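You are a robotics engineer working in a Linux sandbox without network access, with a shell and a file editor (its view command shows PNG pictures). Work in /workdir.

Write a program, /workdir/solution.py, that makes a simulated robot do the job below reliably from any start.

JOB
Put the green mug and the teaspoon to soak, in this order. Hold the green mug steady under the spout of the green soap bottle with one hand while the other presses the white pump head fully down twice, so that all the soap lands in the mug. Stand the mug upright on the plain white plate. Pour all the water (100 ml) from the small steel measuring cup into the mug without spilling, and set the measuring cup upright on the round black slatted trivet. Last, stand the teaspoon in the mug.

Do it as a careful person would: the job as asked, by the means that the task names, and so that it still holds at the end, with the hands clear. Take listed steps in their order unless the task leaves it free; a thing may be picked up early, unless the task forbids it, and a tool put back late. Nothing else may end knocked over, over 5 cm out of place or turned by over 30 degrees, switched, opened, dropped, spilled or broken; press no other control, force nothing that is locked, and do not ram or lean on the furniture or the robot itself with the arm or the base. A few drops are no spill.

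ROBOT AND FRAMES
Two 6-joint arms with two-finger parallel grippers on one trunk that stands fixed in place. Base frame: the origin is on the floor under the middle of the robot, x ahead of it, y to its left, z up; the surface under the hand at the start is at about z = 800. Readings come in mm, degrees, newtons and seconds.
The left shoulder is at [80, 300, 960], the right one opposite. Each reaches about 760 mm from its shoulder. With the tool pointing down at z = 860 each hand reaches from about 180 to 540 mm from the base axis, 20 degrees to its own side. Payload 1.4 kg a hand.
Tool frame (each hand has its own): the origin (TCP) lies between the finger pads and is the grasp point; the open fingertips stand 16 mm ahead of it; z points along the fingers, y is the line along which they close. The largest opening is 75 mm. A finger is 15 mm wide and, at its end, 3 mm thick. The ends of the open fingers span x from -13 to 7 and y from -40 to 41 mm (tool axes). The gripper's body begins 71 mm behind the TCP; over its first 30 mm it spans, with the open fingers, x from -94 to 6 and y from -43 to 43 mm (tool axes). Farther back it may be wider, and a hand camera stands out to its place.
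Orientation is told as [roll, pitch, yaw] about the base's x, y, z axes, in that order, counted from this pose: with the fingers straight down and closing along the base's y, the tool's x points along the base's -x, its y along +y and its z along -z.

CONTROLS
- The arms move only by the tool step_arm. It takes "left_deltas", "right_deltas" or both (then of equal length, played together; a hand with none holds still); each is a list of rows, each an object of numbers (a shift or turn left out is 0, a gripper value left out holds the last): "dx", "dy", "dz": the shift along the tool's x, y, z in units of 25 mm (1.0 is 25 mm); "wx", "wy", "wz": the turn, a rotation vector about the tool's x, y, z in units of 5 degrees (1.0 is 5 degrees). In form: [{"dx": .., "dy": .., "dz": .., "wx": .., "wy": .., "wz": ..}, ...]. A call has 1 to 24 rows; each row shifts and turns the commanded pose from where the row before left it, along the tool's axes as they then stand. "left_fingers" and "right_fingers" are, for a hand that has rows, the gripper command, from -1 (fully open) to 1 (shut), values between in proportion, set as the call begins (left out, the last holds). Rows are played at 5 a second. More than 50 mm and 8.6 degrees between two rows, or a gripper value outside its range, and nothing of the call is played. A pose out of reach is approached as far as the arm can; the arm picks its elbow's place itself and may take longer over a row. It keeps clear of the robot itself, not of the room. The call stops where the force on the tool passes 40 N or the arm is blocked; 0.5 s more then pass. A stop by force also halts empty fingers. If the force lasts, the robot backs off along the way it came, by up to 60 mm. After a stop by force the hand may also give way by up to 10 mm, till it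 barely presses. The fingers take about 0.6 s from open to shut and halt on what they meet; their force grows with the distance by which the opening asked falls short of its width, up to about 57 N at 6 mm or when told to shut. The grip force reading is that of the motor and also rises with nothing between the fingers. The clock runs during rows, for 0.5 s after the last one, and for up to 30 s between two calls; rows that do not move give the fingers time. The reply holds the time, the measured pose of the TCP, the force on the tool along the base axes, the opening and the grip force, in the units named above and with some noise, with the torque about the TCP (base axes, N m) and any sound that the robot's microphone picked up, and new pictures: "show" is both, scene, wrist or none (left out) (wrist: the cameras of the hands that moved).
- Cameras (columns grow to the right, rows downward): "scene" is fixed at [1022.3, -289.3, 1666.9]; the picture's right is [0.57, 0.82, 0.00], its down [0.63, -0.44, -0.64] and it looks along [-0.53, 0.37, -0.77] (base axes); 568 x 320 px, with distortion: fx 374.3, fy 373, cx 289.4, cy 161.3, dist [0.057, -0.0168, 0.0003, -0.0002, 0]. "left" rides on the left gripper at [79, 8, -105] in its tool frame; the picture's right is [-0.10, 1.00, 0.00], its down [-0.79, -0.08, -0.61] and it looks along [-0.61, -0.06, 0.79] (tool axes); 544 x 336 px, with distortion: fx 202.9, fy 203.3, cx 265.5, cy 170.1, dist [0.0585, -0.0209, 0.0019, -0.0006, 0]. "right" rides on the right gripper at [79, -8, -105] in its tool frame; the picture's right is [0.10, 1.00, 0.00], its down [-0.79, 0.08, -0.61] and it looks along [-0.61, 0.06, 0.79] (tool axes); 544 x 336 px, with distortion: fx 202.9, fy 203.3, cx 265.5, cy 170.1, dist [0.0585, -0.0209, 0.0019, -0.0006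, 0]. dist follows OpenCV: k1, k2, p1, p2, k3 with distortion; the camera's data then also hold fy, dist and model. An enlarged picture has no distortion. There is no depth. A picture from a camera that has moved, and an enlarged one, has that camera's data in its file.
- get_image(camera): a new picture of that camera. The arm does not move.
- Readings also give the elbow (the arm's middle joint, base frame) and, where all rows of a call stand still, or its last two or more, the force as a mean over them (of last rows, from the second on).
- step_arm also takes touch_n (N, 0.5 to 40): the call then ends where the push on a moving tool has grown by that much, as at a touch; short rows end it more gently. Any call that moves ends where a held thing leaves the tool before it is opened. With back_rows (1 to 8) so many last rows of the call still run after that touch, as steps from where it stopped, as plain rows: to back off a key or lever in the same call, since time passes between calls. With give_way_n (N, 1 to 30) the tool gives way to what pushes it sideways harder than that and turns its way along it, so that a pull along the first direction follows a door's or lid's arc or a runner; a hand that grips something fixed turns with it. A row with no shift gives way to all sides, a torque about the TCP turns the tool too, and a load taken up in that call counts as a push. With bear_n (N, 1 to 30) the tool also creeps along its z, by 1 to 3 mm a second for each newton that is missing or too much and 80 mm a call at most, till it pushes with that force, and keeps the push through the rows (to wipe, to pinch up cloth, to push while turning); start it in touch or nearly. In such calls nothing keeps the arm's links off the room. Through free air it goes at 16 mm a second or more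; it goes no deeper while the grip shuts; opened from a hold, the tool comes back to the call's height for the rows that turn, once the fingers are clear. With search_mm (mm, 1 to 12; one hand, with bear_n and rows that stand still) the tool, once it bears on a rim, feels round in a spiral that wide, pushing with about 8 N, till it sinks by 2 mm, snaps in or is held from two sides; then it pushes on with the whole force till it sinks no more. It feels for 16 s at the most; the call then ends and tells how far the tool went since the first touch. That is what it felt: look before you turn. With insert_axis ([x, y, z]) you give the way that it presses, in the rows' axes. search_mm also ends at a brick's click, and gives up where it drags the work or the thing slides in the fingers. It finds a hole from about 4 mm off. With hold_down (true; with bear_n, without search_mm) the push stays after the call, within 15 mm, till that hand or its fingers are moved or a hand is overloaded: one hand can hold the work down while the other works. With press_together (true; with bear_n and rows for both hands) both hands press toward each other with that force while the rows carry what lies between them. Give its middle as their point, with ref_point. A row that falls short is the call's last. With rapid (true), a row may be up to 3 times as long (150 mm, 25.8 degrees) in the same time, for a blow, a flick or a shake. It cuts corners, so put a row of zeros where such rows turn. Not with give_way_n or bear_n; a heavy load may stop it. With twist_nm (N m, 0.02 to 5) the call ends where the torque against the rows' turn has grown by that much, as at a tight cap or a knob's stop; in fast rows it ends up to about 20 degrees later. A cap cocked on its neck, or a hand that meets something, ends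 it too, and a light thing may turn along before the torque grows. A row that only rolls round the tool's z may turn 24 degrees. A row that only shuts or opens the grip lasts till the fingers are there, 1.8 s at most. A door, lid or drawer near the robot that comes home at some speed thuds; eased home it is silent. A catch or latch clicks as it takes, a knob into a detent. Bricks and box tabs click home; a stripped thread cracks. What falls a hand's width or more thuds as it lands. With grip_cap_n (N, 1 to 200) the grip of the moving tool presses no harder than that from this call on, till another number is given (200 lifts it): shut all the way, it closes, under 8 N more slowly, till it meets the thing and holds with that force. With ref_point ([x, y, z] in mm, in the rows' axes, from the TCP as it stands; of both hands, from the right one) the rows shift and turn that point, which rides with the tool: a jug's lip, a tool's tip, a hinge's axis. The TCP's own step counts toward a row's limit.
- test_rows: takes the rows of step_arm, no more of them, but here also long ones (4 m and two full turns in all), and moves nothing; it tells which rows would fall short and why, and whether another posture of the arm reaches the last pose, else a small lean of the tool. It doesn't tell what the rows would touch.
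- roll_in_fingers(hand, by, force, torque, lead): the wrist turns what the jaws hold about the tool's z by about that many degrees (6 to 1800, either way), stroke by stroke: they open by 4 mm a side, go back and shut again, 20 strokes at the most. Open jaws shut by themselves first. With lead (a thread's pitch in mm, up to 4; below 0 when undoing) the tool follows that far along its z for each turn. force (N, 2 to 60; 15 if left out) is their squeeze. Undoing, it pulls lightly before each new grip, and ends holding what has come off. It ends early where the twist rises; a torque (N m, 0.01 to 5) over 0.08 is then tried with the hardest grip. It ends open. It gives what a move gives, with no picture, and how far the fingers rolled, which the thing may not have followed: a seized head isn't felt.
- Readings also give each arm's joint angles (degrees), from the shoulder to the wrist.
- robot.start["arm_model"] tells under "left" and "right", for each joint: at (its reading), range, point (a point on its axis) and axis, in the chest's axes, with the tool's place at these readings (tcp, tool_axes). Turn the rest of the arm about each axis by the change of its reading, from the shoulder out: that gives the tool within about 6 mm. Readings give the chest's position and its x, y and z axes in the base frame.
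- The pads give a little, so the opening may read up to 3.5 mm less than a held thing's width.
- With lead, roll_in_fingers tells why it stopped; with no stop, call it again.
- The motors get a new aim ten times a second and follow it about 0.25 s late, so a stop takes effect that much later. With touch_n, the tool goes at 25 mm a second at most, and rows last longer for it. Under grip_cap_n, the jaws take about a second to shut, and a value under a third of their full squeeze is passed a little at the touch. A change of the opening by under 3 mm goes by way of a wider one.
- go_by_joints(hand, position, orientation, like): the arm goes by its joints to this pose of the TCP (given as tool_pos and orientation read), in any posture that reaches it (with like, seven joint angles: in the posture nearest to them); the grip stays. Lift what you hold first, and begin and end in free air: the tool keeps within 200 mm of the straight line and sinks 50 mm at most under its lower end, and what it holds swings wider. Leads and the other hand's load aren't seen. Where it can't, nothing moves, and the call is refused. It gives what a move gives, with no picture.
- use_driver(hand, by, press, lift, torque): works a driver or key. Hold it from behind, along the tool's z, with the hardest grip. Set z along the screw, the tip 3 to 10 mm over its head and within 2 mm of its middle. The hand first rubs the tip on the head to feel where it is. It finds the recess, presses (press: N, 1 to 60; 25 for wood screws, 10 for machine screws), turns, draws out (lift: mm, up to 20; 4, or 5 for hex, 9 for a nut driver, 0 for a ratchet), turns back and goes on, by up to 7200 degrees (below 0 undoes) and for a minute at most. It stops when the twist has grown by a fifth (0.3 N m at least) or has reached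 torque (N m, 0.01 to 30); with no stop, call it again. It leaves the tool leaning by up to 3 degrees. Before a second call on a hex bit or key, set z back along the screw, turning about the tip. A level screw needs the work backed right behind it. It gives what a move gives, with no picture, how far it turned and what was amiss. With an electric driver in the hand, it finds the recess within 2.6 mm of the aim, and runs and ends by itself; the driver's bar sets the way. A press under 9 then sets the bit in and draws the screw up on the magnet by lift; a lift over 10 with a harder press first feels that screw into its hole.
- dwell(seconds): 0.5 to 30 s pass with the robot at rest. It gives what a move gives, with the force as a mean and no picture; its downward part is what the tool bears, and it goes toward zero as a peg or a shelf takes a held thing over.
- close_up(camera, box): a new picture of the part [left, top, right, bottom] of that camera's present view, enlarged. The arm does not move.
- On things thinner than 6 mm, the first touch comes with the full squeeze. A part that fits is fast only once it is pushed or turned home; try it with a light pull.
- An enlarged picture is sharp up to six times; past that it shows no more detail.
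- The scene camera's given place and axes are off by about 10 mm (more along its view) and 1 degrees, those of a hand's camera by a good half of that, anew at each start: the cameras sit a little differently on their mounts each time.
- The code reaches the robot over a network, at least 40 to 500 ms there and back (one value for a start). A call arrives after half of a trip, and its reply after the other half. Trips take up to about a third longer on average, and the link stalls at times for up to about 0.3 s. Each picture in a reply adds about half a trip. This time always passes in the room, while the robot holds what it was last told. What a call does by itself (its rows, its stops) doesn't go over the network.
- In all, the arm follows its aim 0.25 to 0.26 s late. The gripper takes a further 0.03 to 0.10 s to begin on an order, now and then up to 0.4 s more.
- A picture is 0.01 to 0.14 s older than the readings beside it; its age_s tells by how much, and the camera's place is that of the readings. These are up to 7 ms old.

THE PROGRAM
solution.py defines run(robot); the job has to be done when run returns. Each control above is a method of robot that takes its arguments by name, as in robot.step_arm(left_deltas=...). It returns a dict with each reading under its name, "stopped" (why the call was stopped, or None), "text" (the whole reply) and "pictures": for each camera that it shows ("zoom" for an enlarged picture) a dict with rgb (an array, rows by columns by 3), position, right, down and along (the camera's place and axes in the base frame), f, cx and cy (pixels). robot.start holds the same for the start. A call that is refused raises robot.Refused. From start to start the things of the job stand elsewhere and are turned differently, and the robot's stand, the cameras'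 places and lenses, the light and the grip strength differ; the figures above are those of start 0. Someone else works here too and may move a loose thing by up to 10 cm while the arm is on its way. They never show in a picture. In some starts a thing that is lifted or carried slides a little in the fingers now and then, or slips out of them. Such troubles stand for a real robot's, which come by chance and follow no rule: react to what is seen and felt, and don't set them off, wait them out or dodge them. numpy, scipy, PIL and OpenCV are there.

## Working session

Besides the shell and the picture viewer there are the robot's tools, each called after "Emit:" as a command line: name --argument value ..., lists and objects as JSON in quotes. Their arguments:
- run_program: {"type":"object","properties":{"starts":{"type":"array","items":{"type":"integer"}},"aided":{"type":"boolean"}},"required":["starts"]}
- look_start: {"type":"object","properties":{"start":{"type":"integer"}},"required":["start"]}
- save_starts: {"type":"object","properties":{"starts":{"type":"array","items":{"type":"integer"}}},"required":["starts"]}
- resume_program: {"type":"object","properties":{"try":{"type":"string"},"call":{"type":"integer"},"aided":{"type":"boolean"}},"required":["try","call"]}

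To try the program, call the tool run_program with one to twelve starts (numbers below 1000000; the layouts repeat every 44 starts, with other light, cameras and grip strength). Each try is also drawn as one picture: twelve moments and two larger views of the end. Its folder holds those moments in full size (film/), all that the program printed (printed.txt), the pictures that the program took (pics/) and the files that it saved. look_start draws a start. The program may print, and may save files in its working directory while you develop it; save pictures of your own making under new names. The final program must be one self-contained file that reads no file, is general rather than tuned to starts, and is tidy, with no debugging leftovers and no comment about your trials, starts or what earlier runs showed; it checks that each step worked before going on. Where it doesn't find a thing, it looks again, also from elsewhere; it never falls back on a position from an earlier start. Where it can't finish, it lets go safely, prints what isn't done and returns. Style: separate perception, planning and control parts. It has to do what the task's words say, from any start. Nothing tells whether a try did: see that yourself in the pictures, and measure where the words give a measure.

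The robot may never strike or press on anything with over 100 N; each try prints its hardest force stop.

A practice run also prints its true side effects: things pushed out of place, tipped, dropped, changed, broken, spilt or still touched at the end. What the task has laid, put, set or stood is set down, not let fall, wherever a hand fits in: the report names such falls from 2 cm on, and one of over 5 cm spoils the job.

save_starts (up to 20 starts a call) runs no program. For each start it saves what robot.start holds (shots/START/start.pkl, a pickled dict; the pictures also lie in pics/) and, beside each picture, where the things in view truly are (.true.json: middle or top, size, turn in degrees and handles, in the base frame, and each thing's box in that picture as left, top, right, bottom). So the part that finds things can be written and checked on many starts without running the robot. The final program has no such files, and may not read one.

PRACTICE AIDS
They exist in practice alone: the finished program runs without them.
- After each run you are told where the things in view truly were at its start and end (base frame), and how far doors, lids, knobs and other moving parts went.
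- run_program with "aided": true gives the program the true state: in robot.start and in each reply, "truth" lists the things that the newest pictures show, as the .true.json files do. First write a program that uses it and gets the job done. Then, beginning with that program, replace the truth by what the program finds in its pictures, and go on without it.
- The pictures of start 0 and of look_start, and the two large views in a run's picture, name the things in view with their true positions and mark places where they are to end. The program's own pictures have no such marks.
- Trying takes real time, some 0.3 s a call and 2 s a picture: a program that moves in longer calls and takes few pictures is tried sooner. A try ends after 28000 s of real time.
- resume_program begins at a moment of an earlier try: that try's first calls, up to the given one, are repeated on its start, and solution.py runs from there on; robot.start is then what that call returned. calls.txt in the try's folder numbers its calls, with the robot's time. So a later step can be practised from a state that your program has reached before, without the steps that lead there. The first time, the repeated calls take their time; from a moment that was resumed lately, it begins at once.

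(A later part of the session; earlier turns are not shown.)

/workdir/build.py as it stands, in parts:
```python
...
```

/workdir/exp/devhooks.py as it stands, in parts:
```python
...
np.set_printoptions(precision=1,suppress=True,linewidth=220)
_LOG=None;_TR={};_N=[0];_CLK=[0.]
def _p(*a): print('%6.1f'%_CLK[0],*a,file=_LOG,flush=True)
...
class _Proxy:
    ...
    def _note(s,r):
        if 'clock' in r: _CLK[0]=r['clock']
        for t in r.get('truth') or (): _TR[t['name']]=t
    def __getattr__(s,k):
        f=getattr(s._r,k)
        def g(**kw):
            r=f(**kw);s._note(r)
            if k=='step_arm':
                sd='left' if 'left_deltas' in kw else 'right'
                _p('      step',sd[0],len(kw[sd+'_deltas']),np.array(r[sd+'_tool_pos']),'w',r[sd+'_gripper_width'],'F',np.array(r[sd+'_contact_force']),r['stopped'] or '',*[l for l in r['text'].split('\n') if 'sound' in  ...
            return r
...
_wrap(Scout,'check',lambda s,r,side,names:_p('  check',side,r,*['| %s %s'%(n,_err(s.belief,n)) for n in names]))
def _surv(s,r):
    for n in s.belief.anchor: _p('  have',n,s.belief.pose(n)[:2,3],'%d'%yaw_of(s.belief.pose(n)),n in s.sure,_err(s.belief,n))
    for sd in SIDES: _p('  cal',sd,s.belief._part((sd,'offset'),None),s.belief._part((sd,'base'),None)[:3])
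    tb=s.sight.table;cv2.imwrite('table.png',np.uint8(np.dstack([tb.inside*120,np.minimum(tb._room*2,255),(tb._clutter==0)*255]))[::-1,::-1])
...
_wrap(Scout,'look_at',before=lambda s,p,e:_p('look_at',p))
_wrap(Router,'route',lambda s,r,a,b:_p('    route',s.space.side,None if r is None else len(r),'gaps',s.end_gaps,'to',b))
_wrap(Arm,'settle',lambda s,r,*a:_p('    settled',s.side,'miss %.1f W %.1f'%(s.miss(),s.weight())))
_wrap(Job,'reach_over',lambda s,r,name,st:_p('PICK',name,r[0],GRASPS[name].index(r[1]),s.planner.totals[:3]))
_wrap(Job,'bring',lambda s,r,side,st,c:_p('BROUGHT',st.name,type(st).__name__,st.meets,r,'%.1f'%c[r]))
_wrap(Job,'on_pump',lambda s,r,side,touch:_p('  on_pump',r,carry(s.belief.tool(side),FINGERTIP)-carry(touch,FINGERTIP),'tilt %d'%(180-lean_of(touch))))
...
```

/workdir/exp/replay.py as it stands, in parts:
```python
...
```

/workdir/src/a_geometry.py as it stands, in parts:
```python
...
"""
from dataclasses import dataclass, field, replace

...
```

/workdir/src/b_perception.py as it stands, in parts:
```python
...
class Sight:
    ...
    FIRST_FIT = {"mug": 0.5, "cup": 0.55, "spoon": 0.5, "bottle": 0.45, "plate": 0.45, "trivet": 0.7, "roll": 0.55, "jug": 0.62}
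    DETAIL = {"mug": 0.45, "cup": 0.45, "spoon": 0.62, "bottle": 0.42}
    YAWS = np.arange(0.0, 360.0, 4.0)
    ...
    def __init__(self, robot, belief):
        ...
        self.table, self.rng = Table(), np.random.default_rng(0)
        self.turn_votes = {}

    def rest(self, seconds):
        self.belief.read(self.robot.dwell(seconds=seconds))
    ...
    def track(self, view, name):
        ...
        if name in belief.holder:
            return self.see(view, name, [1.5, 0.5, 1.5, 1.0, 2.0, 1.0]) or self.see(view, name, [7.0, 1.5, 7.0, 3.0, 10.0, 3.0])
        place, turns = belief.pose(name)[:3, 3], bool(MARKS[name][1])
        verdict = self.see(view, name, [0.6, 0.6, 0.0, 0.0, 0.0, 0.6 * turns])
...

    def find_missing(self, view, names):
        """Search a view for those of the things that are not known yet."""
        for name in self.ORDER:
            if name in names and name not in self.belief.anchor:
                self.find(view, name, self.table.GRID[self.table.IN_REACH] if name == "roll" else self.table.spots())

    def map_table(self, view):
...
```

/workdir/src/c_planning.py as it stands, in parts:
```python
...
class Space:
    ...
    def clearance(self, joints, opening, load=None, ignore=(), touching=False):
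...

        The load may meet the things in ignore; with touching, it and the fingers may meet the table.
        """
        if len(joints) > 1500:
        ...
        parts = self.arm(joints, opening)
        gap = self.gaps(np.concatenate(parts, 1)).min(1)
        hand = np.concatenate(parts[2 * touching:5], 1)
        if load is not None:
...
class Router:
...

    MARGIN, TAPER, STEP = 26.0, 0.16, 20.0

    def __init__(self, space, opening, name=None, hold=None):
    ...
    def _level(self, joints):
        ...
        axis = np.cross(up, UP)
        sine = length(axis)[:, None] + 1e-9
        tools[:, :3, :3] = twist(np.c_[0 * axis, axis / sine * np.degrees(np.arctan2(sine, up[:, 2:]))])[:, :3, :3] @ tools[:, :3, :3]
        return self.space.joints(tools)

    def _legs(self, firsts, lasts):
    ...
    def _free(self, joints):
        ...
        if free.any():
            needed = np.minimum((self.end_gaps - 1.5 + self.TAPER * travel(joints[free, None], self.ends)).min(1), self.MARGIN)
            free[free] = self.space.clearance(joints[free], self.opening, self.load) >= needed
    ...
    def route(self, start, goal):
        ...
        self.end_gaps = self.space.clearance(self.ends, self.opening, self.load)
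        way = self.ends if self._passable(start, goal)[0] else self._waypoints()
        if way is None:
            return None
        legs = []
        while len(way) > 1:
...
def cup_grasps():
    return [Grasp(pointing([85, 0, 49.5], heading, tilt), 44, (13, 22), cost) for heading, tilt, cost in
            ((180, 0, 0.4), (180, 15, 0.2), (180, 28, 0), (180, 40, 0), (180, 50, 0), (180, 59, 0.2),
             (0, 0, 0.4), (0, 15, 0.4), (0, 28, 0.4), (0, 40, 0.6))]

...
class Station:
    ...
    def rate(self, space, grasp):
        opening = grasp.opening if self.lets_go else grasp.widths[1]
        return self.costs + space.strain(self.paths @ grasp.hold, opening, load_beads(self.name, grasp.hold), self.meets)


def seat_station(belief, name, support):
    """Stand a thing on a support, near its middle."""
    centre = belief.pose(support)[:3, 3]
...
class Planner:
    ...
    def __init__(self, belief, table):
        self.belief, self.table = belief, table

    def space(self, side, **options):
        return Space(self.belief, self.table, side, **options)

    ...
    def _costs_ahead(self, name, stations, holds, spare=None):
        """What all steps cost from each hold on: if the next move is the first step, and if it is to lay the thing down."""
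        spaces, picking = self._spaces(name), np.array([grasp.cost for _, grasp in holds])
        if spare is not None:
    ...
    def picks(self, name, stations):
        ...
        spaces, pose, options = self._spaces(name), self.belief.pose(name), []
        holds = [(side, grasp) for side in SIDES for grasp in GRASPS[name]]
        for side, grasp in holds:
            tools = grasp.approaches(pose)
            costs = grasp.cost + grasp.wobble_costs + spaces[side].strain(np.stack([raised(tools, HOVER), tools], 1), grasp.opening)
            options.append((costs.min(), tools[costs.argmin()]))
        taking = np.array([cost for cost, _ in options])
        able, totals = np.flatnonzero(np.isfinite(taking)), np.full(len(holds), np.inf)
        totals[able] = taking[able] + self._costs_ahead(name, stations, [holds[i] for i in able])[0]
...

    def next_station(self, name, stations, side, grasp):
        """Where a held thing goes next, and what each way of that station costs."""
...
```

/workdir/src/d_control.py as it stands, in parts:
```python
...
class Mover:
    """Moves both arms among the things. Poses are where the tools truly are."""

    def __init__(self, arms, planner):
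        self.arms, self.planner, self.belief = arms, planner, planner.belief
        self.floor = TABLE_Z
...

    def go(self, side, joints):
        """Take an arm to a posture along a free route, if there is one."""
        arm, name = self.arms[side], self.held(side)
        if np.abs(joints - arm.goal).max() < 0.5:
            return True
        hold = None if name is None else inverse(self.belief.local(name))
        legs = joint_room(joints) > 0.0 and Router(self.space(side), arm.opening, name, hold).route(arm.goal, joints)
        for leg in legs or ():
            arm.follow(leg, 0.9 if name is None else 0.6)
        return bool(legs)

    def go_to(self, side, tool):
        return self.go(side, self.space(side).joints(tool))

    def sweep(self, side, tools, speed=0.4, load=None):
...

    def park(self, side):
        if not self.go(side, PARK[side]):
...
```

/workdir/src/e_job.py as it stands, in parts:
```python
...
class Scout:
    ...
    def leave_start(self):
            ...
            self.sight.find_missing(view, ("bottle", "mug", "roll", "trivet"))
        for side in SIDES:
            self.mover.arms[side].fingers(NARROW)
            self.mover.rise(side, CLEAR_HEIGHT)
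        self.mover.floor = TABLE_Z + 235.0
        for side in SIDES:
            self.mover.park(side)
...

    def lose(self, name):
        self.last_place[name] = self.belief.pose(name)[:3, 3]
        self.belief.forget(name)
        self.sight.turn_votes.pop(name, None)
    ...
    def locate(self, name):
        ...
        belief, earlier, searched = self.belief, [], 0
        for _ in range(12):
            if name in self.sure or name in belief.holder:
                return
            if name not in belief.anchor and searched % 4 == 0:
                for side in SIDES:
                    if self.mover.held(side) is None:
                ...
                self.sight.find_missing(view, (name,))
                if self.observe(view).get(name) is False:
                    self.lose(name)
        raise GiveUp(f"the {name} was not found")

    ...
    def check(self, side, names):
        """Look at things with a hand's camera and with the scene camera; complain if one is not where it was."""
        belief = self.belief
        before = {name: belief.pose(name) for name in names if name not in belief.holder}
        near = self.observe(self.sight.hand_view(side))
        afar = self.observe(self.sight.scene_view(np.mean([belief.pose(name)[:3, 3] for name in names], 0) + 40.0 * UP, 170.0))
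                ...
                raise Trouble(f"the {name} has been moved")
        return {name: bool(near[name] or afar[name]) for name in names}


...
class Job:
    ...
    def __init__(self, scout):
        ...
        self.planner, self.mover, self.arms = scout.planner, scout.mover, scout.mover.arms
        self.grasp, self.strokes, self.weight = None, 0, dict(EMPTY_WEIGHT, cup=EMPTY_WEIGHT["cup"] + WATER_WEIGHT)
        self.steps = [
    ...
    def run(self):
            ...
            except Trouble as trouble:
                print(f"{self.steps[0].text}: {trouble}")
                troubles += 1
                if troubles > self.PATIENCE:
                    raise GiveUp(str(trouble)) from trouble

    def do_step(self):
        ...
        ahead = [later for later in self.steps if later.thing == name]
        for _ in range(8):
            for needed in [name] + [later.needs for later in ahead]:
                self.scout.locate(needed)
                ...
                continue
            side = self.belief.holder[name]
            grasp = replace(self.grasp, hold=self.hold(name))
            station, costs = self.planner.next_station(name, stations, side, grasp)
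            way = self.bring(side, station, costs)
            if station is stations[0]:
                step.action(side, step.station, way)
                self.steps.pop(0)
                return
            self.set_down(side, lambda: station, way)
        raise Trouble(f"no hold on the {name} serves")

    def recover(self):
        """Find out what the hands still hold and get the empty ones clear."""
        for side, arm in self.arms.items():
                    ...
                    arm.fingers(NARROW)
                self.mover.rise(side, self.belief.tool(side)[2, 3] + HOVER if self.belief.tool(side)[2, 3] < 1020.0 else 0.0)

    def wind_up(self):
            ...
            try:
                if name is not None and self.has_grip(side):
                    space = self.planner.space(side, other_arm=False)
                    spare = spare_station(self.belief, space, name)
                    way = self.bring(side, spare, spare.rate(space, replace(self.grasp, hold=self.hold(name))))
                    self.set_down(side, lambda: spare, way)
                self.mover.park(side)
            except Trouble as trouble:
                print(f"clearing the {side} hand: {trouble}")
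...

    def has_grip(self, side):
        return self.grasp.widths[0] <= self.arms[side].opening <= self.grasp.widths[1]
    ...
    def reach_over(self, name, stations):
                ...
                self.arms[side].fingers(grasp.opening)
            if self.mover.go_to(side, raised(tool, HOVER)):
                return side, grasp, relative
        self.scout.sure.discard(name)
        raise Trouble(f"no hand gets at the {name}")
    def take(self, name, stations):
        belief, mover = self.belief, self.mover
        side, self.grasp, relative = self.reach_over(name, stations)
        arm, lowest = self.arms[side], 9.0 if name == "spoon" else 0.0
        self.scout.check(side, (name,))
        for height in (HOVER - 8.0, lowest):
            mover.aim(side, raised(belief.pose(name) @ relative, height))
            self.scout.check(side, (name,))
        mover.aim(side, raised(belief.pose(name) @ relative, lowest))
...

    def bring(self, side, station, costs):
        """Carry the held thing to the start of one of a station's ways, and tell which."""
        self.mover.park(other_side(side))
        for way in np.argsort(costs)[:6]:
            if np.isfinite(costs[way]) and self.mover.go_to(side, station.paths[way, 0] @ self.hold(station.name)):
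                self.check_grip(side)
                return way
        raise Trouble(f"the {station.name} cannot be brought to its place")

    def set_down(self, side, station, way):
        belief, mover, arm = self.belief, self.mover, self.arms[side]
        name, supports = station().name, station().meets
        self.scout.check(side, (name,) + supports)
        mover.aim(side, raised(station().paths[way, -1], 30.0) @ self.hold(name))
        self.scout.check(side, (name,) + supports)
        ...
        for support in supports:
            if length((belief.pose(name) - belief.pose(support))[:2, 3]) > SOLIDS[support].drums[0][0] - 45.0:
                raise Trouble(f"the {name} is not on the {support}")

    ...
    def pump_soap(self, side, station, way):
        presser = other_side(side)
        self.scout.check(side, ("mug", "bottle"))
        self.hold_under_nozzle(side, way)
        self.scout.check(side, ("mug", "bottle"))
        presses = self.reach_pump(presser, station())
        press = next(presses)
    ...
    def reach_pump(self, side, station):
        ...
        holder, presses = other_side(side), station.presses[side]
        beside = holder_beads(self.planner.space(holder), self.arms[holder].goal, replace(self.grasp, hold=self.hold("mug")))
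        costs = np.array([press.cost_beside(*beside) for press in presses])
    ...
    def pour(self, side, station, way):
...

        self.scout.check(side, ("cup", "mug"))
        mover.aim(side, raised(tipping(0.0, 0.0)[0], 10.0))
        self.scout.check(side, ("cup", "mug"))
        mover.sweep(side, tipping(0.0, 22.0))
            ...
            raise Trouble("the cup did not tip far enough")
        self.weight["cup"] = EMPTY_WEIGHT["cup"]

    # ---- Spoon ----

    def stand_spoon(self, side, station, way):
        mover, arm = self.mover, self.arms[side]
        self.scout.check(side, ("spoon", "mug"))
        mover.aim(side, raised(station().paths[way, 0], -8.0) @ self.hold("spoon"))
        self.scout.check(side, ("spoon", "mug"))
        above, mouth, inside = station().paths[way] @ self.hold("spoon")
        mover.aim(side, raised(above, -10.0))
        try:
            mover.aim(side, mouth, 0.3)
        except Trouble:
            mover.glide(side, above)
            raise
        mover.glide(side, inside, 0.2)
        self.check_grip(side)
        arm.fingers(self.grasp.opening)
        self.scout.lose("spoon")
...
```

```bash
cd /workdir; grep -E "find .* spoon|have spoon|spoon:" runs/030_start54/log.txt | sed -E 's/ +/ /g; s/(roll|jug|trivet|bottle|mug|plate|cup):[^ ]* ?//g' | head -24 | cut -c1-150; python3 tools/grid.py view/a.png 1 0.7 runs/030_start54/v001.jpg
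```

```text
 31.8 find scene spoon True 0.57/1.0 err[ -189 -1153 0] y169 tilt 0/0
 50.5 view 4 left spoon:0.51/1.0/0,- ['mug']
 80.0 have spoon [ 408. -802.8] 93 False err[ -186 -1150 0] y169 tilt 0/0
 85.4 view 10 right spoon:?0.36/1.0/1,?0.42/1.0/2 
 91.8 find right spoon False 0.33/0.7 err[ -186 -1150 0] y169 tilt 0/0
 91.8 view 11 right spoon:F0.09/0.8/6,F0.13/0.8/4 
 98.8 find scene spoon True 0.54/1.0 err[ -188 -1150 0] y171 tilt 0/0
 108.5 view 12 right spoon:0.48/1.0/0,?0.29/0.7/13,?0.35/0.7/7 
 114.4 view 13 right spoon:0.44/1.0/3 
 489.0 view 79 right spoon:F0.06/1.0/0 
 489.0 view 80 scene spoon:0.44/1.0/0 
 494.0 view 81 right spoon:F0.04/1.0/0 
 494.0 view 82 scene spoon:?0.37/1.0/0,?0.43/1.0/0 
 498.1 view 83 right spoon:F-0.05/0.6/1 
 498.1 view 84 scene spoon:?0.27/0.9/0,?0.31/0.9/1 
 520.0 find scene spoon True 0.61/1.0 err[ -173 -1144 0] y-178 tilt 0/0
 530.1 view 85 right spoon:0.59/1.0/0,?0.29/0.7/6,?0.34/0.8/4 
 534.8 view 86 right spoon:?0.31/0.8/6,?0.31/0.8/2 
 542.0 view 87 right spoon:?0.35/1.0/0,?0.38/1.0/0 
 546.4 view 88 right spoon:?0.37/1.0/1 
 550.8 view 89 right spoon:?0.27/0.8/1,?0.30/0.8/0 
 555.7 view 90 right spoon:0.58/0.9/2 
 562.8 view 91 right spoon:?0.26/1.0/8 
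 562.8 view 92 scene spoon:0.47/1.0/0 
```

View /workdir/view/a.png

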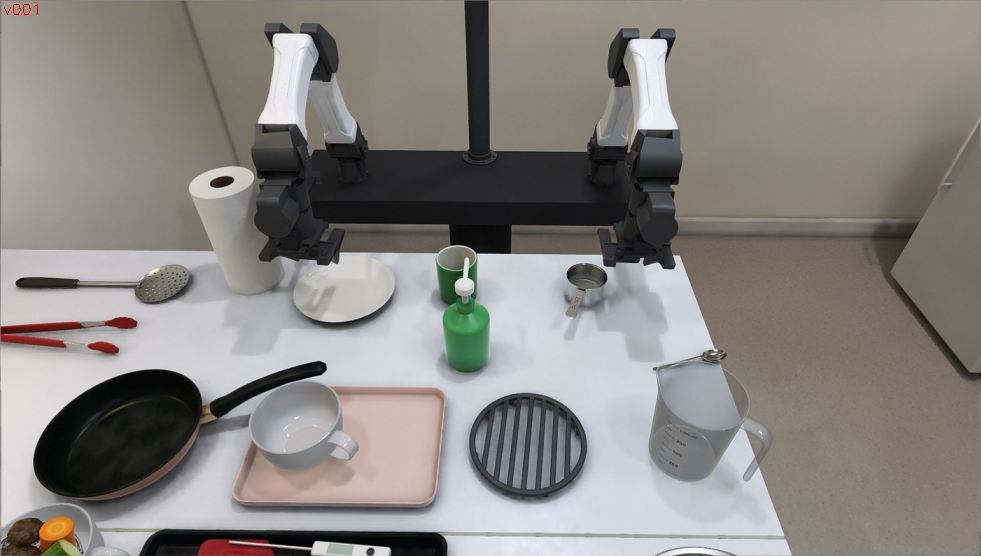

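```bash
cd /workdir; grep -E "have roll|route right|BROUGHT|PICK|settled right miss [3-9]" runs/030_start53/log.txt | sed -E 's/ +/ /g' | cut -c1-120 | head -40; grep -oE "^ *[0-9.]+ .*roll:[^ ]*" runs/030_start53/log.txt | sed -E 's/ +view ([0-9]+) ([a-z]+) .*roll:/ v\1 \2 /' | tr '\n' ';' | cut -c1-1500; cd exp; python3 - <<'E'
from ptest import *
d=[]
for n in range(44):
    T=TP(truth(n));d.append([length((T[k]-T['bottle'])[:2,3]) for k in('mug','cup','spoon','plate','trivet')])
print(np.max(d,0))
E
```

```text
 32.5 route right 1 gaps [38.4 60. ] to [-39. -33.7 100.5 68.2 2.9 2.9]
 76.8 route right 1 gaps [60. 38.6] to [-18.2 -17.7 94.1 79.6 -0.7 -1.6]
 81.0 route right 1 gaps [41.8 41.8] to [ 4.8 -19.7 95.3 80.4 2.1 4.8]
 86.2 route right 1 gaps [42.2 42.3] to [ 35.9 -14.8 92.1 78.7 1.7 3.7]
 91.5 route right 1 gaps [42.7 60. ] to [-39. -33.7 100.5 68.2 2.9 2.9]
 96.7 have roll [ 368.4 -653.5] 0 True 
 116.7 route right 2 gaps [60. 21.1] to [ 31.7 -8.2 129.2 36.8 -22.5 -42.1]
 123.0 PICK mug right 0 [3. 3.2 3.8]
 150.0 route right 1 gaps [49.9 24.2] to [-1.5 25.3 93.8 51.7 31.6 70.4]
 161.2 BROUGHT mug SoapStation () 6 2.7
 269.4 route right 2 gaps [24.3 36.4] to [ -0.4 8.7 109.7 52.9 -30.2 -72.2]
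 286.8 BROUGHT mug Station ('plate',) 7 0.0
 310.4 route right 2 gaps [21.2 33.2] to [ 42.5 40.1 75.8 40.4 -43.7 -56.5]
 319.6 PICK cup right 4 [0.6 1.5 4.1]
 347.2 route right 3 gaps [45.4 9.5] to [ 16.6 8.2 106.8 60.7 -50.1 -84. ]
 359.3 BROUGHT cup PourStation ('mug',) 537 0.0
 399.3 route right 2 gaps [29.2 47.1] to [ 22.1 55.5 49.1 28. -16.1 -13.6]
 409.1 BROUGHT cup Station ('trivet',) 36 0.4
 440.8 route right 2 gaps [31. 43.6] to [40.3 54.7 58.2 24.7 -6.4 -7.6]
 446.0 PICK spoon right 15 [1.7 2.9 8.9]
 460.4 route right 1 gaps [60. 43.7] to [39.6 52.8 62. 22.4 -1. -1.5]
 462.5 PICK spoon right 15 [1.7 2.8 8.2]
 497.7 route right 2 gaps [42.5 33. ] to [-37.9 10.9 92.7 71.7 37.2 -98.6]
 514.1 BROUGHT spoon Station ('mug', 'plate') 72 1.0
 541.5 route right 1 gaps [57. 60.] to [-39. -33.7 100.5 68.2 2.9 2.9]
   0.0 v2 left 0.81/1.0/0,-;  61.1 v4 left 0.81/1.0/0,-;  71.4 v6 left 0.57/1.0/0;  81.0 v7 right 0.71/1.0/1; 288.4 v35 right ?0.65/0.3/0; 288.4 v36 scene 0.69/0.6/0; 294.1 v37 right ?0.61/0.3/0; 294.1 v38 scene 0.66/0.6/0; 310.4 v40 scene 0.60/0.5/0; 360.9 v49 right 0.45/0.8/6; 360.9 v50 scene 0.71/0.7/0; 366.6 v51 right 0.54/0.8/2; 366.6 v52 scene 0.73/0.7/0; 373.9 v53 right 0.68/0.5/1; 373.9 v54 scene 0.71/0.7/0; 515.7 v77 scene 0.69/0.8/0; 523.2 v79 scene 0.70/0.8/0; 547.1 v80 scene ?0.53/0.4/7,?0.65/0.4/0;
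[227.2 364.  439.6 326.8 262.1]
```

```bash
cd /workdir; python3 - <<'E'
import cv2,numpy as np
ims=[cv2.imread(f'runs/030_start52/v{n:03d}.jpg') for n in (85,86,87,88,89,90)]
ims=[cv2.resize(i,(620,360),interpolation=cv2.INTER_AREA) for i in ims]
cv2.imwrite('view/a.png',np.vstack([np.hstack(ims[i:i+2]) for i in (0,2,4)]))
E
```

```text
(no output)
```

View /workdir/view/a.png

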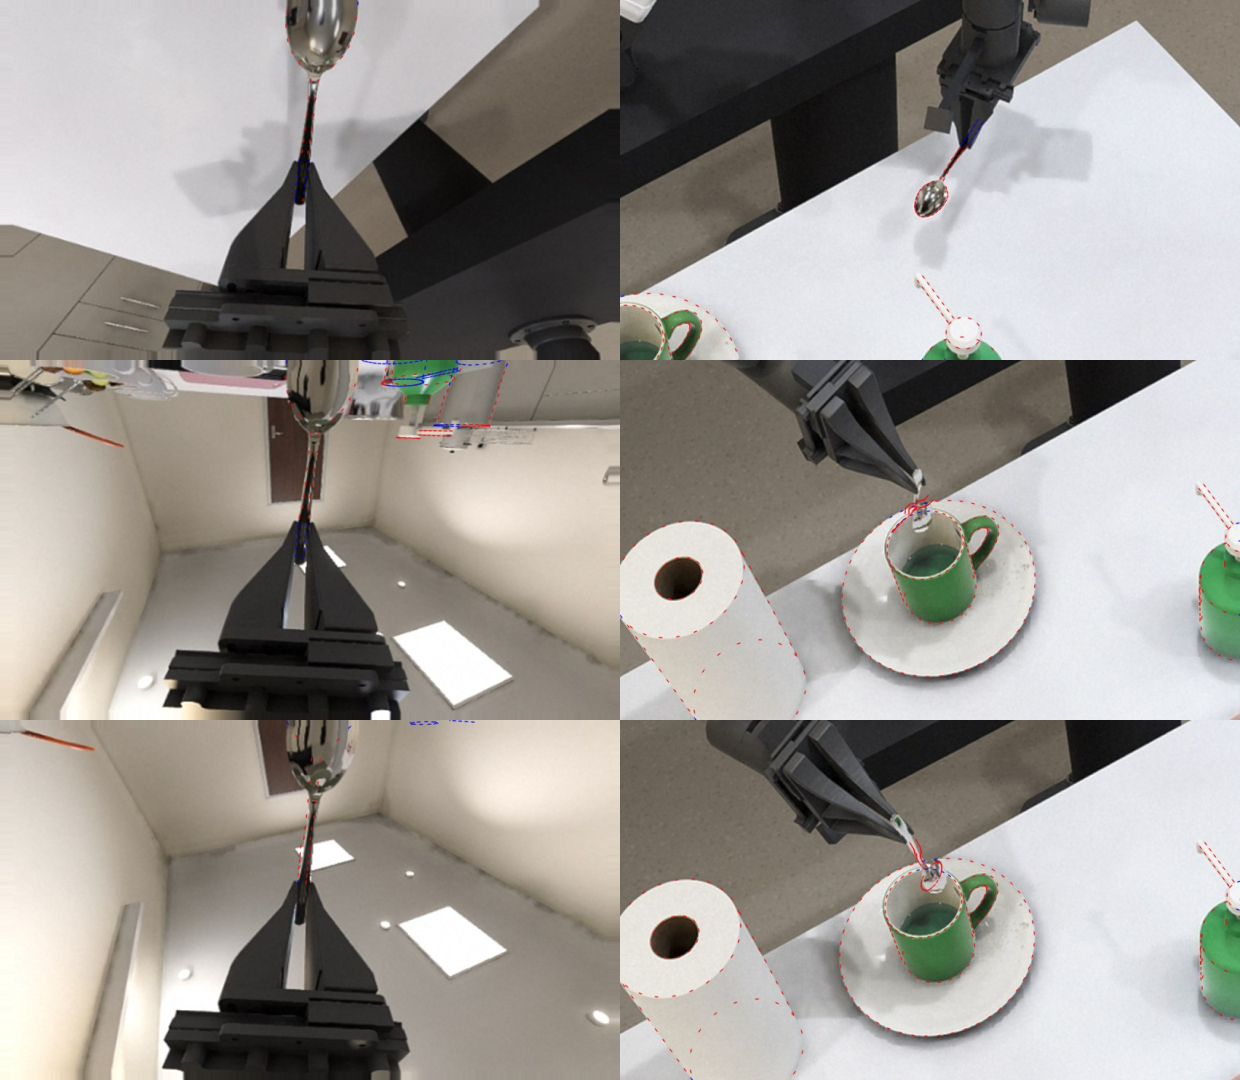

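```bash
cd /workdir; PYTHONPATH=tools python3 - <<'E'
from sub import *
# perception
sub(B,'''            return self.see(view, name, [1.5, 0.5, 1.5, 1.0, 2.0, 1.0]) or self.see(view, name, [7.0, 1.5, 7.0, 3.0, 10.0, 3.0])
''','''            return (self.see(view, name, [1.5, 0.5, 1.5, 1.0, 2.0, 1.0])
                    or self.see(view, name, [7.0, 1.5, 7.0, 3.0, 10.0, 3.0], self.SLID_FIT))
''')
sub(B,'''    DETAIL = {''','''    SLID_FIT = {"mug": 0.52, "cup": 0.55, "spoon": 0.62}
    WORK_RADIUS = 530.0
    DETAIL = {''')
sub(B,'''        self.turn_votes = {}

''','''        self.turn_votes, self.decoys = {}, {name: [] for name in SOLIDS}

''')
sub(B,'''    def find_missing(self, view, names):
        """Search a view for those of the things that are not known yet."""
        for name in self.ORDER:
            if name in names and name not in self.belief.anchor:
                self.find(view, name, self.table.GRID[self.table.IN_REACH] if name == "roll" else self.table.spots())
''','''    def likely_spots(self, name):
        """The things of the job stand round the bottle; where a look-alike was found, the thing is not."""
        if name == "roll":
            return self.table.GRID[self.table.IN_REACH]
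        known = "bottle" in self.belief.anchor
        spots = self.table.spots(self.belief.pose("bottle")[:3, 3], self.WORK_RADIUS) if known else self.table.spots()
        for decoy in self.decoys[name]:
            spots = spots[length(spots - decoy[:2]) > 45.0]
        return spots

    def find_missing(self, view, names):
        """Search a view for those of the things that are not known yet."""
        for name in self.ORDER:
            if name in names and name not in self.belief.anchor:
                self.find(view, name, self.likely_spots(name))
''')
# planning
sub(C,'''    MARGIN, TAPER, STEP = 26.0, 0.16, 20.0
''','''    MARGINS, TAPER, STEP = (26.0, 14.0, 7.0), 0.16, 20.0
''')
sub(C,'''        sine = length(axis)[:, None] + 1e-9
        tools[:, :3, :3] = twist(np.c_[0 * axis, axis / sine * np.degrees(np.arctan2(sine, up[:, 2:]))])[:, :3, :3] @ tools[:, :3, :3]
''','''        sine = length(axis)[:, None] + 1e-9
        angles = np.degrees(np.arctan2(sine, up[:, 2:])) * ramp(travel(joints, self.ends[0]), 0.0, 120.0)[:, None]
        tools[:, :3, :3] = twist(np.c_[0 * axis, axis / sine * angles])[:, :3, :3] @ tools[:, :3, :3]
''')
sub(C,'''self.ends)).min(1), self.MARGIN)''','''self.ends)).min(1), self.margin)''')
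sub(C,'''        way = self.ends if self._passable(start, goal)[0] else self._waypoints()
        if way is None:
            return None
''','''        for self.margin in self.MARGINS:
            way = self.ends if self._passable(start, goal)[0] else self._waypoints()
            if way is not None:
                break
        else:
            return None
''')
sub(C,'''    return [Grasp(pointing([85, 0, 49.5], heading, tilt), 44, (13, 22), cost) for heading, tilt, cost in
            ((180, 0, 0.4), (180, 15, 0.2), (180, 28, 0), (180, 40, 0), (180, 50, 0), (180, 59, 0.2),
             (0, 0, 0.4), (0, 15, 0.4), (0, 28, 0.4), (0, 40, 0.6))]''','''    return [Grasp(pointing([along, 0, 49.5], heading, tilt), 44, (13, 22), cost) for along, heading, tilt, cost in
            ((76, 180, 0, 0.4), (76, 180, 15, 0.2), (74, 180, 28, 0), (74, 180, 40, 0), (74, 180, 50, 0), (88, 180, 50, 0.3),
             (88, 180, 59, 0.4), (66, 0, 0, 0.4), (66, 0, 15, 0.4), (66, 0, 28, 0.4), (66, 0, 40, 0.6))]''')
E
cat > exp/t49.py <<'E'
from replay import *
for run,n,name,side,st in (('030_start49',31,'mug','left',lambda:SoapStation(P)),('030_start51',54,'cup','left',lambda:PourStation(B))):
    B,T,P=load(run,n);S=st();hold=inverse(B.local(name));g=replace(GRASPS[name][2],hold=hold)
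    c=S.rate(P._spaces(name)[side],g);print(np.sort(c)[:5])
    sp=P.space(side,hollow=('mug',))
    for w in np.argsort(c)[:2]:
        t=time.time();R=Router(sp,14,name,hold);r=R.route(B.joints[side],sp.joints(S.paths[w,0]@hold));print(w,r and len(r),R.margin,R.end_gaps,time.time()-t)
        if not r:
            leg=R._legs(*R.ends)[0];print(np.c_[leg,sp.clearance(np.nan_to_num(leg),14,R.load)].round())
E
cd exp; OMP_NUM_THREADS=1 python3 t49.py
```

```text
[3.5 4.1 inf inf inf]
26 3 7.0 [38. 14.] 2.2543604373931885
147 2 7.0 [38. 14.] 1.4762508869171143
[inf inf inf inf inf]/workdir/src/b_perception.py:456: RuntimeWarning: invalid value encountered in cast
  index = np.int32((points[..., :2] - self.CORNER) / self.STEP + 0.5)
/workdir/src/c_planning.py:159: RuntimeWarning: invalid value encountered in cast
  counts = 2 + np.int32(travel(firsts, lasts) / self.STEP)
Traceback (most recent call last):
  File "/workdir/exp/t49.py", line 7, in <module>
    t=time.time();R=Router(sp,14,name,hold);r=R.route(B.joints[side],sp.joints(S.paths[w,0]@hold));print(w,r and len(r),R.margin,R.end_gaps,time.time()-t)
                                              ~~~~~~~^^^^^^^^^^^^^^^^^^^^^^^^^^^^^^^^^^^^^^^^^^^^^
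  File "/workdir/src/c_planning.py", line 213, in route
    way = self.ends if self._passable(start, goal)[0] else self._waypoints()
                       ~~~~~~~~~~~~~~^^^^^^^^^^^^^
  File "/workdir/src/c_planning.py", line 173, in _passable
    legs = self._legs(firsts, lasts)
  File "/workdir/src/c_planning.py", line 161, in _legs
    joints = self._level(np.vstack([np.linspace(a, b, n) for a, b, n in zip(firsts, lasts, counts)]))
                                    ~~~~~~~~~~~^^^^^^^^^
ValueError: Number of samples, -2147483646, must be non-negative.
```

```bash
cd /workdir; PYTHONPATH=tools python3 - <<'E'
from sub import *
sub(C,'''        return self.costs + space.strain(self.paths @ grasp.hold, opening, load_beads(self.name, grasp.hold), self.meets)
''','''        return self.costs + space.strain(self.paths @ grasp.hold, opening, load_beads(self.name, grasp.hold), self.meets)

    def only(self, way):
        return Station(self.name, self.paths[[way]], np.zeros(1), self.meets, self.lets_go)
''')
sub(C,'''        self.belief, self.table = belief, table

    def space(''','''        self.belief, self.table = belief, table
        self.letdowns = Counter()

    def space(''')
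sub(A,'from dataclasses import','from collections import Counter\nfrom dataclasses import')
sub(C,'''np.array([grasp.cost for _, grasp in holds])''','''np.array([grasp.cost + self.letdowns[side, grasp] for side, grasp in holds])''')
sub(C,'''            options.append((costs.min(), tools[costs.argmin()]))''','''            options.append((costs.min() + self.letdowns[side, grasp], tools[costs.argmin()]))''')
sub(C,'''    def next_station(self, name, stations, side, grasp):''','''    def works(self, station, side, grasp):
        return np.isfinite(station.rate(self._spaces(station.name)[side], grasp)).any()

    def next_station(self, name, stations, side, grasp):''')
sub(D,'''    def go(self, side, joints):
        """Take an arm to a posture along a free route, if there is one."""
        arm, name = self.arms[side], self.held(side)
        if np.abs(joints - arm.goal).max() < 0.5:
            return True
        hold = None if name is None else inverse(self.belief.local(name))
        legs = joint_room(joints) > 0.0 and Router(self.space(side), arm.opening, name, hold).route(arm.goal, joints)
        for leg in legs or ():
            arm.follow(leg, 0.9 if name is None else 0.6)
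        return bool(legs)

    def go_to(self, side, tool):
        return self.go(side, self.space(side).joints(tool))
''','''    def go(self, side, joints, watch=None):
        """Take an arm to a posture along a free route, if there is one; call watch shortly before it arrives."""
        arm, name = self.arms[side], self.held(side)
        if np.abs(joints - arm.goal).max() < 0.5:
            return True
        hold, speed = (None, 0.9) if name is None else (inverse(self.belief.local(name)), 0.6)
        legs = joint_room(joints) > 0.0 and Router(self.space(side), arm.opening, name, hold).route(arm.goal, joints)
        for leg in legs or ():
            near = length(forward(leg, side)[:, :3, 3] - forward(joints, side)[:3, 3]) < self.WATCH_DISTANCE
            if watch is not None and near[-1] and not near[0]:
                arm.follow(leg[:near.argmax()], speed)
                watch()
                leg = leg[near.argmax():]
            arm.follow(leg, speed)
        return bool(legs)

    def go_to(self, side, tool, watch=None):
        return self.go(side, self.space(side).joints(tool), watch)
''')
sub(D,'''    """Moves both arms among the things. Poses are where the tools truly are."""
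''','''    """Moves both arms among the things. Poses are where the tools truly are."""

    WATCH_DISTANCE = 90.0
''')
sub(D,'''    def park(self, side):''','''    def back_off(self, side):
        """Draw open fingers back from what they have let go of, as far as there is room, and lift them."""
        space, start = self.planner.space(side, hollow=("mug",)), self.goal(side)
        aways = start @ shift(np.outer([-35.0, -22.0, -10.0, 0.0], UP))
        costs = space.strain(np.stack([aways, raised(aways, 30.0), raised(aways, 60.0)], 1), self.arms[side].opening)
        away = aways[np.argmin(costs + [0.0, 0.5, 1.0, 1.5])] if np.isfinite(costs).any() else start
        self.glide(side, away, 0.2, load=0.0)
        self.glide(side, raised(away, 60.0))

    def park(self, side):''')
# job
sub(E,'''    def lose(self, name):
        self.last_place[name] = self.belief.pose(name)[:3, 3]
''','''    def lose(self, name, decoy=False):
        """Forget where a thing was; with decoy, something else was taken for it."""
        self.last_place[name] = self.belief.pose(name)[:3, 3]
        if decoy:
            self.sight.decoys[name].append(self.last_place[name])
''')
sub(E,'''        for _ in range(12):
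            if name in self.sure or name in belief.holder:
                return
            if name not in belief.anchor and searched % 4 == 0:
''','''        for _ in range(16):
            if name in self.sure or name in belief.holder:
                return
            if searched == 8:
                self.sight.decoys[name].clear()
            if name not in belief.anchor and searched % 4 == 0:
''')
sub(E,'''                if self.observe(view).get(name) is False:
                    self.lose(name)
''','''                if self.observe(view).get(name) is False:
                    self.lose(name, decoy=True)
''')
sub(E,'''        """Look at things with a hand's camera and with the scene camera; complain if one is not where it was."""''',
'''        """Look at things with a hand's camera and with the scene camera; complain if one is not where it was.

        Returns the verdicts of the hand's camera.
        """''')
sub(E,'''        return {name: bool(near[name] or afar[name]) for name in names}
''','''        return {name: near[name] for name in names}
''')
sub(E,'''                print(f"{self.steps[0].text}: {trouble}")
                troubles += 1
''','''                print(f"{self.steps[0].text}: {trouble}")
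                self.planner.letdowns[self.side, self.grasp] += 0.5
                troubles += 1
''')
sub(E,'''        self.grasp, self.strokes, self.weight = None, 0, dict(''','''        self.side, self.grasp = None, None
        self.strokes, self.weight = 0, dict(''')
sub(E,'''            side = self.belief.holder[name]
            grasp = replace(self.grasp, hold=self.hold(name))
            station, costs = self.planner.next_station(name, stations, side, grasp)
            way = self.bring(side, station, costs)
            if station is stations[0]:
''','''            side = self.belief.holder[name]
            station, costs = self.planner.next_station(name, stations, side, self.present_grasp(name))
            way = self.bring(side, station, costs, (step.needs,) if station is stations[0] else ())
            if way is None:
                self.put_away(side)
                self.planner.letdowns[side, self.grasp] += 3.0
                raise Trouble(f"the {name} cannot be brought to its place")
            if station is stations[0]:
''')
sub(E,'''                if name is not None and self.has_grip(side):
                    space = self.planner.space(side, other_arm=False)
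                    spare = spare_station(self.belief, space, name)
                    way = self.bring(side, spare, spare.rate(space, replace(self.grasp, hold=self.hold(name))))
                    self.set_down(side, lambda: spare, way)
                self.mover.park(side)
''','''                if name is not None and self.has_grip(side):
                    self.put_away(side)
                self.mover.park(side)
''')
sub(E,'''    def has_grip(self, side):''','''    def present_grasp(self, name):
        return replace(self.grasp, hold=self.hold(name))

    def has_grip(self, side):''')
sub(E,'''            if self.mover.go_to(side, raised(tool, HOVER)):
                return side, grasp, relative
''','''            if self.mover.go_to(side, raised(tool, HOVER), lambda: self.scout.check(side, (name,))):
                return side, grasp, relative
''')
sub(E,'''        side, self.grasp, relative = self.reach_over(name, stations)
        arm, lowest = self.arms[side], 9.0 if name == "spoon" else 0.0
        self.scout.check(side, (name,))
''','''        side, self.grasp, relative = self.reach_over(name, stations)
        self.side, arm, lowest = side, self.arms[side], 9.0 if name == "spoon" else 0.0
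        if self.scout.check(side, (name,))[name] is False:
            self.scout.lose(name, decoy=True)
            raise Trouble(f"this is not the {name}")
''')
sub(E,'''    def bring(self, side, station, costs):
        """Carry the held thing to the start of one of a station's ways, and tell which."""
        self.mover.park(other_side(side))
        for way in np.argsort(costs)[:6]:
            if np.isfinite(costs[way]) and self.mover.go_to(side, station.paths[way, 0] @ self.hold(station.name)):
                self.check_grip(side)
                return way
        raise Trouble(f"the {station.name} cannot be brought to its place")

    def set_down(self, side, station, way):
        belief, mover, arm = self.belief, self.mover, self.arms[side]
        name, supports = station().name, station().meets
        self.scout.check(side, (name,) + supports)
''','''    def bring(self, side, station, costs, watched=()):
        """Carry the held thing to the start of one of a station's ways, and tell which, if any."""
        self.mover.park(other_side(side))
        watch = (lambda: self.scout.check(side, watched)) if watched else None
        for way in np.argsort(costs)[:6]:
            if np.isfinite(costs[way]) and self.mover.go_to(side, station.paths[way, 0] @ self.hold(station.name), watch):
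                self.check_grip(side)
                return way
        return None

    def confirm(self, side, station, way, names):
        """Look at the held thing, which is named first, and at others; make sure that the way still works."""
        self.scout.check(side, names)
        if not self.planner.works(station().only(way), side, self.present_grasp(names[0])):
            raise Trouble(f"the {names[0]} needs another way")

    def put_away(self, side):
        """Lay the held thing on bare table."""
        name = self.mover.held(side)
        space = self.planner.space(side, other_arm=False)
        spare = spare_station(self.belief, space, name)
        way = self.bring(side, spare, spare.rate(space, self.present_grasp(name)))
        if way is None:
            raise Trouble(f"there is no place for the {name}")
        self.set_down(side, lambda: spare, way)

    def set_down(self, side, station, way):
        belief, mover, arm = self.belief, self.mover, self.arms[side]
        name, supports = station().name, station().meets
        self.confirm(side, station, way, (name,) + supports)
''')
sub(E,'''        self.scout.check(side, ("mug", "bottle"))
        self.hold_under_nozzle(side, way)
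        self.scout.check(side, ("mug", "bottle"))
''','''        self.confirm(side, station, way, ("mug", "bottle"))
        self.hold_under_nozzle(side, way)
        self.scout.check(side, ("mug", "bottle"))
''')
sub(E,'replace(self.grasp, hold=self.hold("mug")))','self.present_grasp("mug"))')
sub(E,'''        self.scout.check(side, ("cup", "mug"))
        mover.aim(side, raised(tipping(0.0, 0.0)[0], 10.0))
''','''        self.confirm(side, station, way, ("cup", "mug"))
        mover.aim(side, raised(tipping(0.0, 0.0)[0], 10.0))
''')
sub(E,'''        self.scout.check(side, ("spoon", "mug"))
        mover.aim(side, raised(station().paths[way, 0], -8.0) @ self.hold("spoon"))
        self.scout.check(side, ("spoon", "mug"))
        above, mouth, inside = station().paths[way] @ self.hold("spoon")
        mover.aim(side, raised(above, -10.0))
        try:
            mover.aim(side, mouth, 0.3)
        except Trouble:
            mover.glide(side, above)
            raise
        mover.glide(side, inside, 0.2)
        self.check_grip(side)
        arm.fingers(self.grasp.opening)
        self.scout.lose("spoon")
        away = mover.goal(side) @ shift([0.0, 0.0, -35.0])
        mover.glide(side, away, 0.2, load=0.0)
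        mover.glide(side, raised(away, 60.0))
        mover.park(side)
''','''        self.confirm(side, station, way, ("spoon", "mug"))
        mover.aim(side, raised(station().paths[way, 0], -8.0) @ self.hold("spoon"))
        self.confirm(side, station, way, ("spoon", "mug"))
        above, mouth, inside = station().paths[way] @ self.hold("spoon")
        mover.aim(side, raised(above, -10.0))
        try:
            mover.aim(side, mouth, 0.3)
            mover.glide(side, inside, 0.2)
        except Trouble:
            mover.glide(side, above)
            raise
        arm.fingers(self.grasp.opening)
        self.scout.lose("spoon")
        mover.back_off(side)
        mover.park(side)
''')
sub(H,"_wrap(Job,'bring',lambda s,r,side,st,c:_p('BROUGHT',st.name,type(st).__name__,st.meets,r,'%.1f'%c[r]))","_wrap(Job,'bring',lambda s,r,side,st,c,*a:_p('BROUGHT',st.name,type(st).__name__,st.meets,r,'%.1f'%c[r or 0]))")
sub(H,"None if r is None else len(r),'gaps'","None if r is None else len(r),'m%d'%s.margin,'gaps'")
sub(H,"""        for t in r.get('truth') or (): _TR[t['name']]=t
""","""        for t in r.get('truth') or ():
            o=_TR.get(t['name']);_TR[t['name']]=t
            if o and _BL and _LOG and t['name']!='soap pump':
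                d=np.subtract(t['centre'],o['centre']);n={v:k for k,v in _NAMES.items()}.get(t['name'])
                if (length(d)>2.5 or abs(wrap(t.get('yaw',0)-o.get('yaw',0)))>3) and n not in _BL[0].holder and n not in _HELD: _p('MOVED',t['name'],d,wrap(t.get('yaw',0)-o.get('yaw',0)))
            if _BL: _HELD.discard({v:k for k,v in _NAMES.items()}.get(t['name']))
        if _BL: _HELD.update(_BL[0].holder)
""")
sub(H,"_LOG=None;","_LOG=None;_BL=[];_HELD=set();")
sub(H,"def _surv(s,r):\n","def _surv(s,r):\n    _BL[:]=[s.belief]\n")
E
grep -n "def run" -A16 src/e_job.py | head -40
```

```text
172:    def run(self):
173-        troubles = 0
174-        while self.steps:
175-            try:
176-                if troubles:
177-                    self.recover()
178-                self.do_step()
179-                troubles = 0
180-            except Trouble as trouble:
181-                print(f"{self.steps[0].text}: {trouble}")
182-                self.planner.letdowns[self.side, self.grasp] += 0.5
183-                troubles += 1
184-                if troubles > self.PATIENCE:
185-                    raise GiveUp(str(trouble)) from trouble
186-
187-    def do_step(self):
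188-        """Do the next step, taking its thing up, or laying it down to take it in a better way, as needed."""
--
464:def run(robot):
465-    arms = {side: Arm(robot, side) for side in SIDES}
466-    scout = Scout(robot, arms)
467-    job = Job(scout)
468-    try:
469-        scout.leave_start()
470-        scout = Scout(robot, arms)
471-        scout.sight.rest(0.5)
472-        job = Job(scout)
473-        scout.survey()
474-        for name in NEEDED:
475-            scout.locate(name)
476-        job.run()
477-    except (Trouble, GiveUp, robot.Refused) as reason:
478-        print(f"Giving up: {reason}")
479-    job.wind_up()
480-    print("Not done: " + ", ".join(step.text for step in job.steps) if job.steps else "All done.")
```

```bash
cd /workdir; PYTHONPATH=tools python3 - <<'E'
from sub import *
sub(C,'''        The load may meet the things in ignore; with touching, it and the fingers may meet the table.
''','''        The load may meet the things in ignore. With touching, it and the fingers may meet the table and the supports in ignore.
''')
sub(C,'''        gap = self.gaps(np.concatenate(parts, 1)).min(1)
''','''        gap = np.minimum(self.gaps(np.concatenate(parts[:2], 1), PROFILES.keys() & ignore if load is None else ()).min(1),
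                         self.gaps(np.concatenate(parts[2:], 1)).min(1))
''')
sub(C,'''        holds = [(side, grasp) for side in SIDES for grasp in GRASPS[name]]
        for side, grasp in holds:
            tools = grasp.approaches(pose)
            costs = grasp.cost + grasp.wobble_costs + spaces[side].strain(np.stack([raised(tools, HOVER), tools], 1), grasp.opening)
''','''        holds = [(side, grasp) for side in SIDES for grasp in GRASPS[name]]
        supports = () if on_table(pose) else tuple(PROFILES)
        for side, grasp in holds:
            tools = grasp.approaches(pose)
            paths = np.stack([raised(tools, HOVER), tools], 1)
            costs = grasp.cost + grasp.wobble_costs + spaces[side].strain(paths, grasp.opening, ignore=supports)
''')
sub(C,'''        The load may meet the things in ignore. With touching, it and the fingers may meet the table and the supports in ignore.
''','''        The load, or else the fingers, may meet the things in ignore; with touching, both may meet the table.
''')
sub(C,"PROFILES.keys() & ignore if load is None else ()","ignore if load is None else ()")
s=open('/workdir/'+E).read()
i=s.index('    def stand_spoon(');j=s.index('def run(robot)')
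s=s[:i]+'''    def lower_spoon(self, side, station, way):
        self.confirm(side, station, way, ("spoon", "mug"))
        self.mover.aim(side, raised(station().paths[way, 0], -8.0) @ self.hold("spoon"))
        self.confirm(side, station, way, ("spoon", "mug"))
        above, mouth, inside = station().paths[way] @ self.hold("spoon")
        self.mover.aim(side, raised(above, -10.0))
        self.mover.aim(side, mouth, 0.3)
        self.mover.glide(side, inside, 0.2)

    def stand_spoon(self, side, station, way):
        mover, above = self.mover, self.mover.goal(side)
        try:
            self.lower_spoon(side, station, way)
        except Trouble:
            if self.has_grip(side):
                mover.glide(side, above)
                raise
        self.arms[side].fingers(self.grasp.opening)
        self.scout.lose("spoon")
        mover.back_off(side)
        mover.park(side)
        if not self.scout.spoon_stands():
            raise Trouble("the spoon is not seen in the mug")


'''+s[j:]
open('/workdir/'+E,'w').write(s)
sub(E,'''                self.do_step()
                troubles = 0
''','''                self.do_step()
                self.review()
                troubles = 0
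''')
sub(E,'''        for _ in range(8):
            for needed in [name]''','''        for side in SIDES:
            if self.mover.held(side) not in (None, name):
                self.put_away(side)
        for _ in range(8):
            for needed in [name]''')
sub(E,'''                self.steps.pop(0)
                return
''','''                self.finished.append(self.steps.pop(0))
                return
''')
sub(E,'''    def recover(self):
''','''    def seated(self, name, support):
        offset = (self.belief.pose(name) - self.belief.pose(support))[:2, 3]
        return length(offset) < SOLIDS[support].drums[0][0] - 45.0

    def review(self):
        """Take a step up again if its thing no longer stands on its support."""
        if not self.steps:
            self.scout.observe(self.sight.overview())
        for step in [step for step in self.finished if step.needs in PROFILES]:
            if {step.thing, step.needs} <= self.belief.anchor.keys() and not self.seated(step.thing, step.needs):
                self.finished.remove(step)
                self.steps.insert(0, step)
                raise Trouble(f"the {step.thing} has left the {step.needs}")

    def recover(self):
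''')
sub(E,'''            if length((belief.pose(name) - belief.pose(support))[:2, 3]) > SOLIDS[support].drums[0][0] - 45.0:
''','''            if not self.seated(name, support):
''')
sub(E,'''        self.side, self.grasp = None, None
''','''        self.side, self.grasp, self.finished = None, None, []
''')
sub(E,'''        self.weight["cup"] = EMPTY_WEIGHT["cup"]
''','''        self.weight.update(cup=EMPTY_WEIGHT["cup"], mug=EMPTY_WEIGHT["mug"] + WATER_WEIGHT)
''')
sub(E,'''                self.mover.rise(side, self.belief.tool(side)[2, 3] + HOVER if self.belief.tool(side)[2, 3] < 1020.0 else 0.0)
''','''                self.mover.rise(side, min(self.belief.tool(side)[2, 3] + HOVER, 1020.0))
        self.review()
''')
E
python3 build.py dev; grep -h spoon_stands runs/030*/log.txt | cut -c1-60
```

```text
2328 lines DEV
 511.4   spoon_stands scene True 0.66/1.0
 574.0   spoon_stands scene True 0.82/1.0
 633.6   spoon_stands scene True 0.89/1.0
 654.1   spoon_stands scene True 0.86/1.0
 547.1   spoon_stands scene True 0.96/1.0
 625.7   spoon_stands scene True 0.80/1.0
 495.4   spoon_stands scene True 0.96/1.0
 465.0   spoon_stands scene True 0.96/1.0
```

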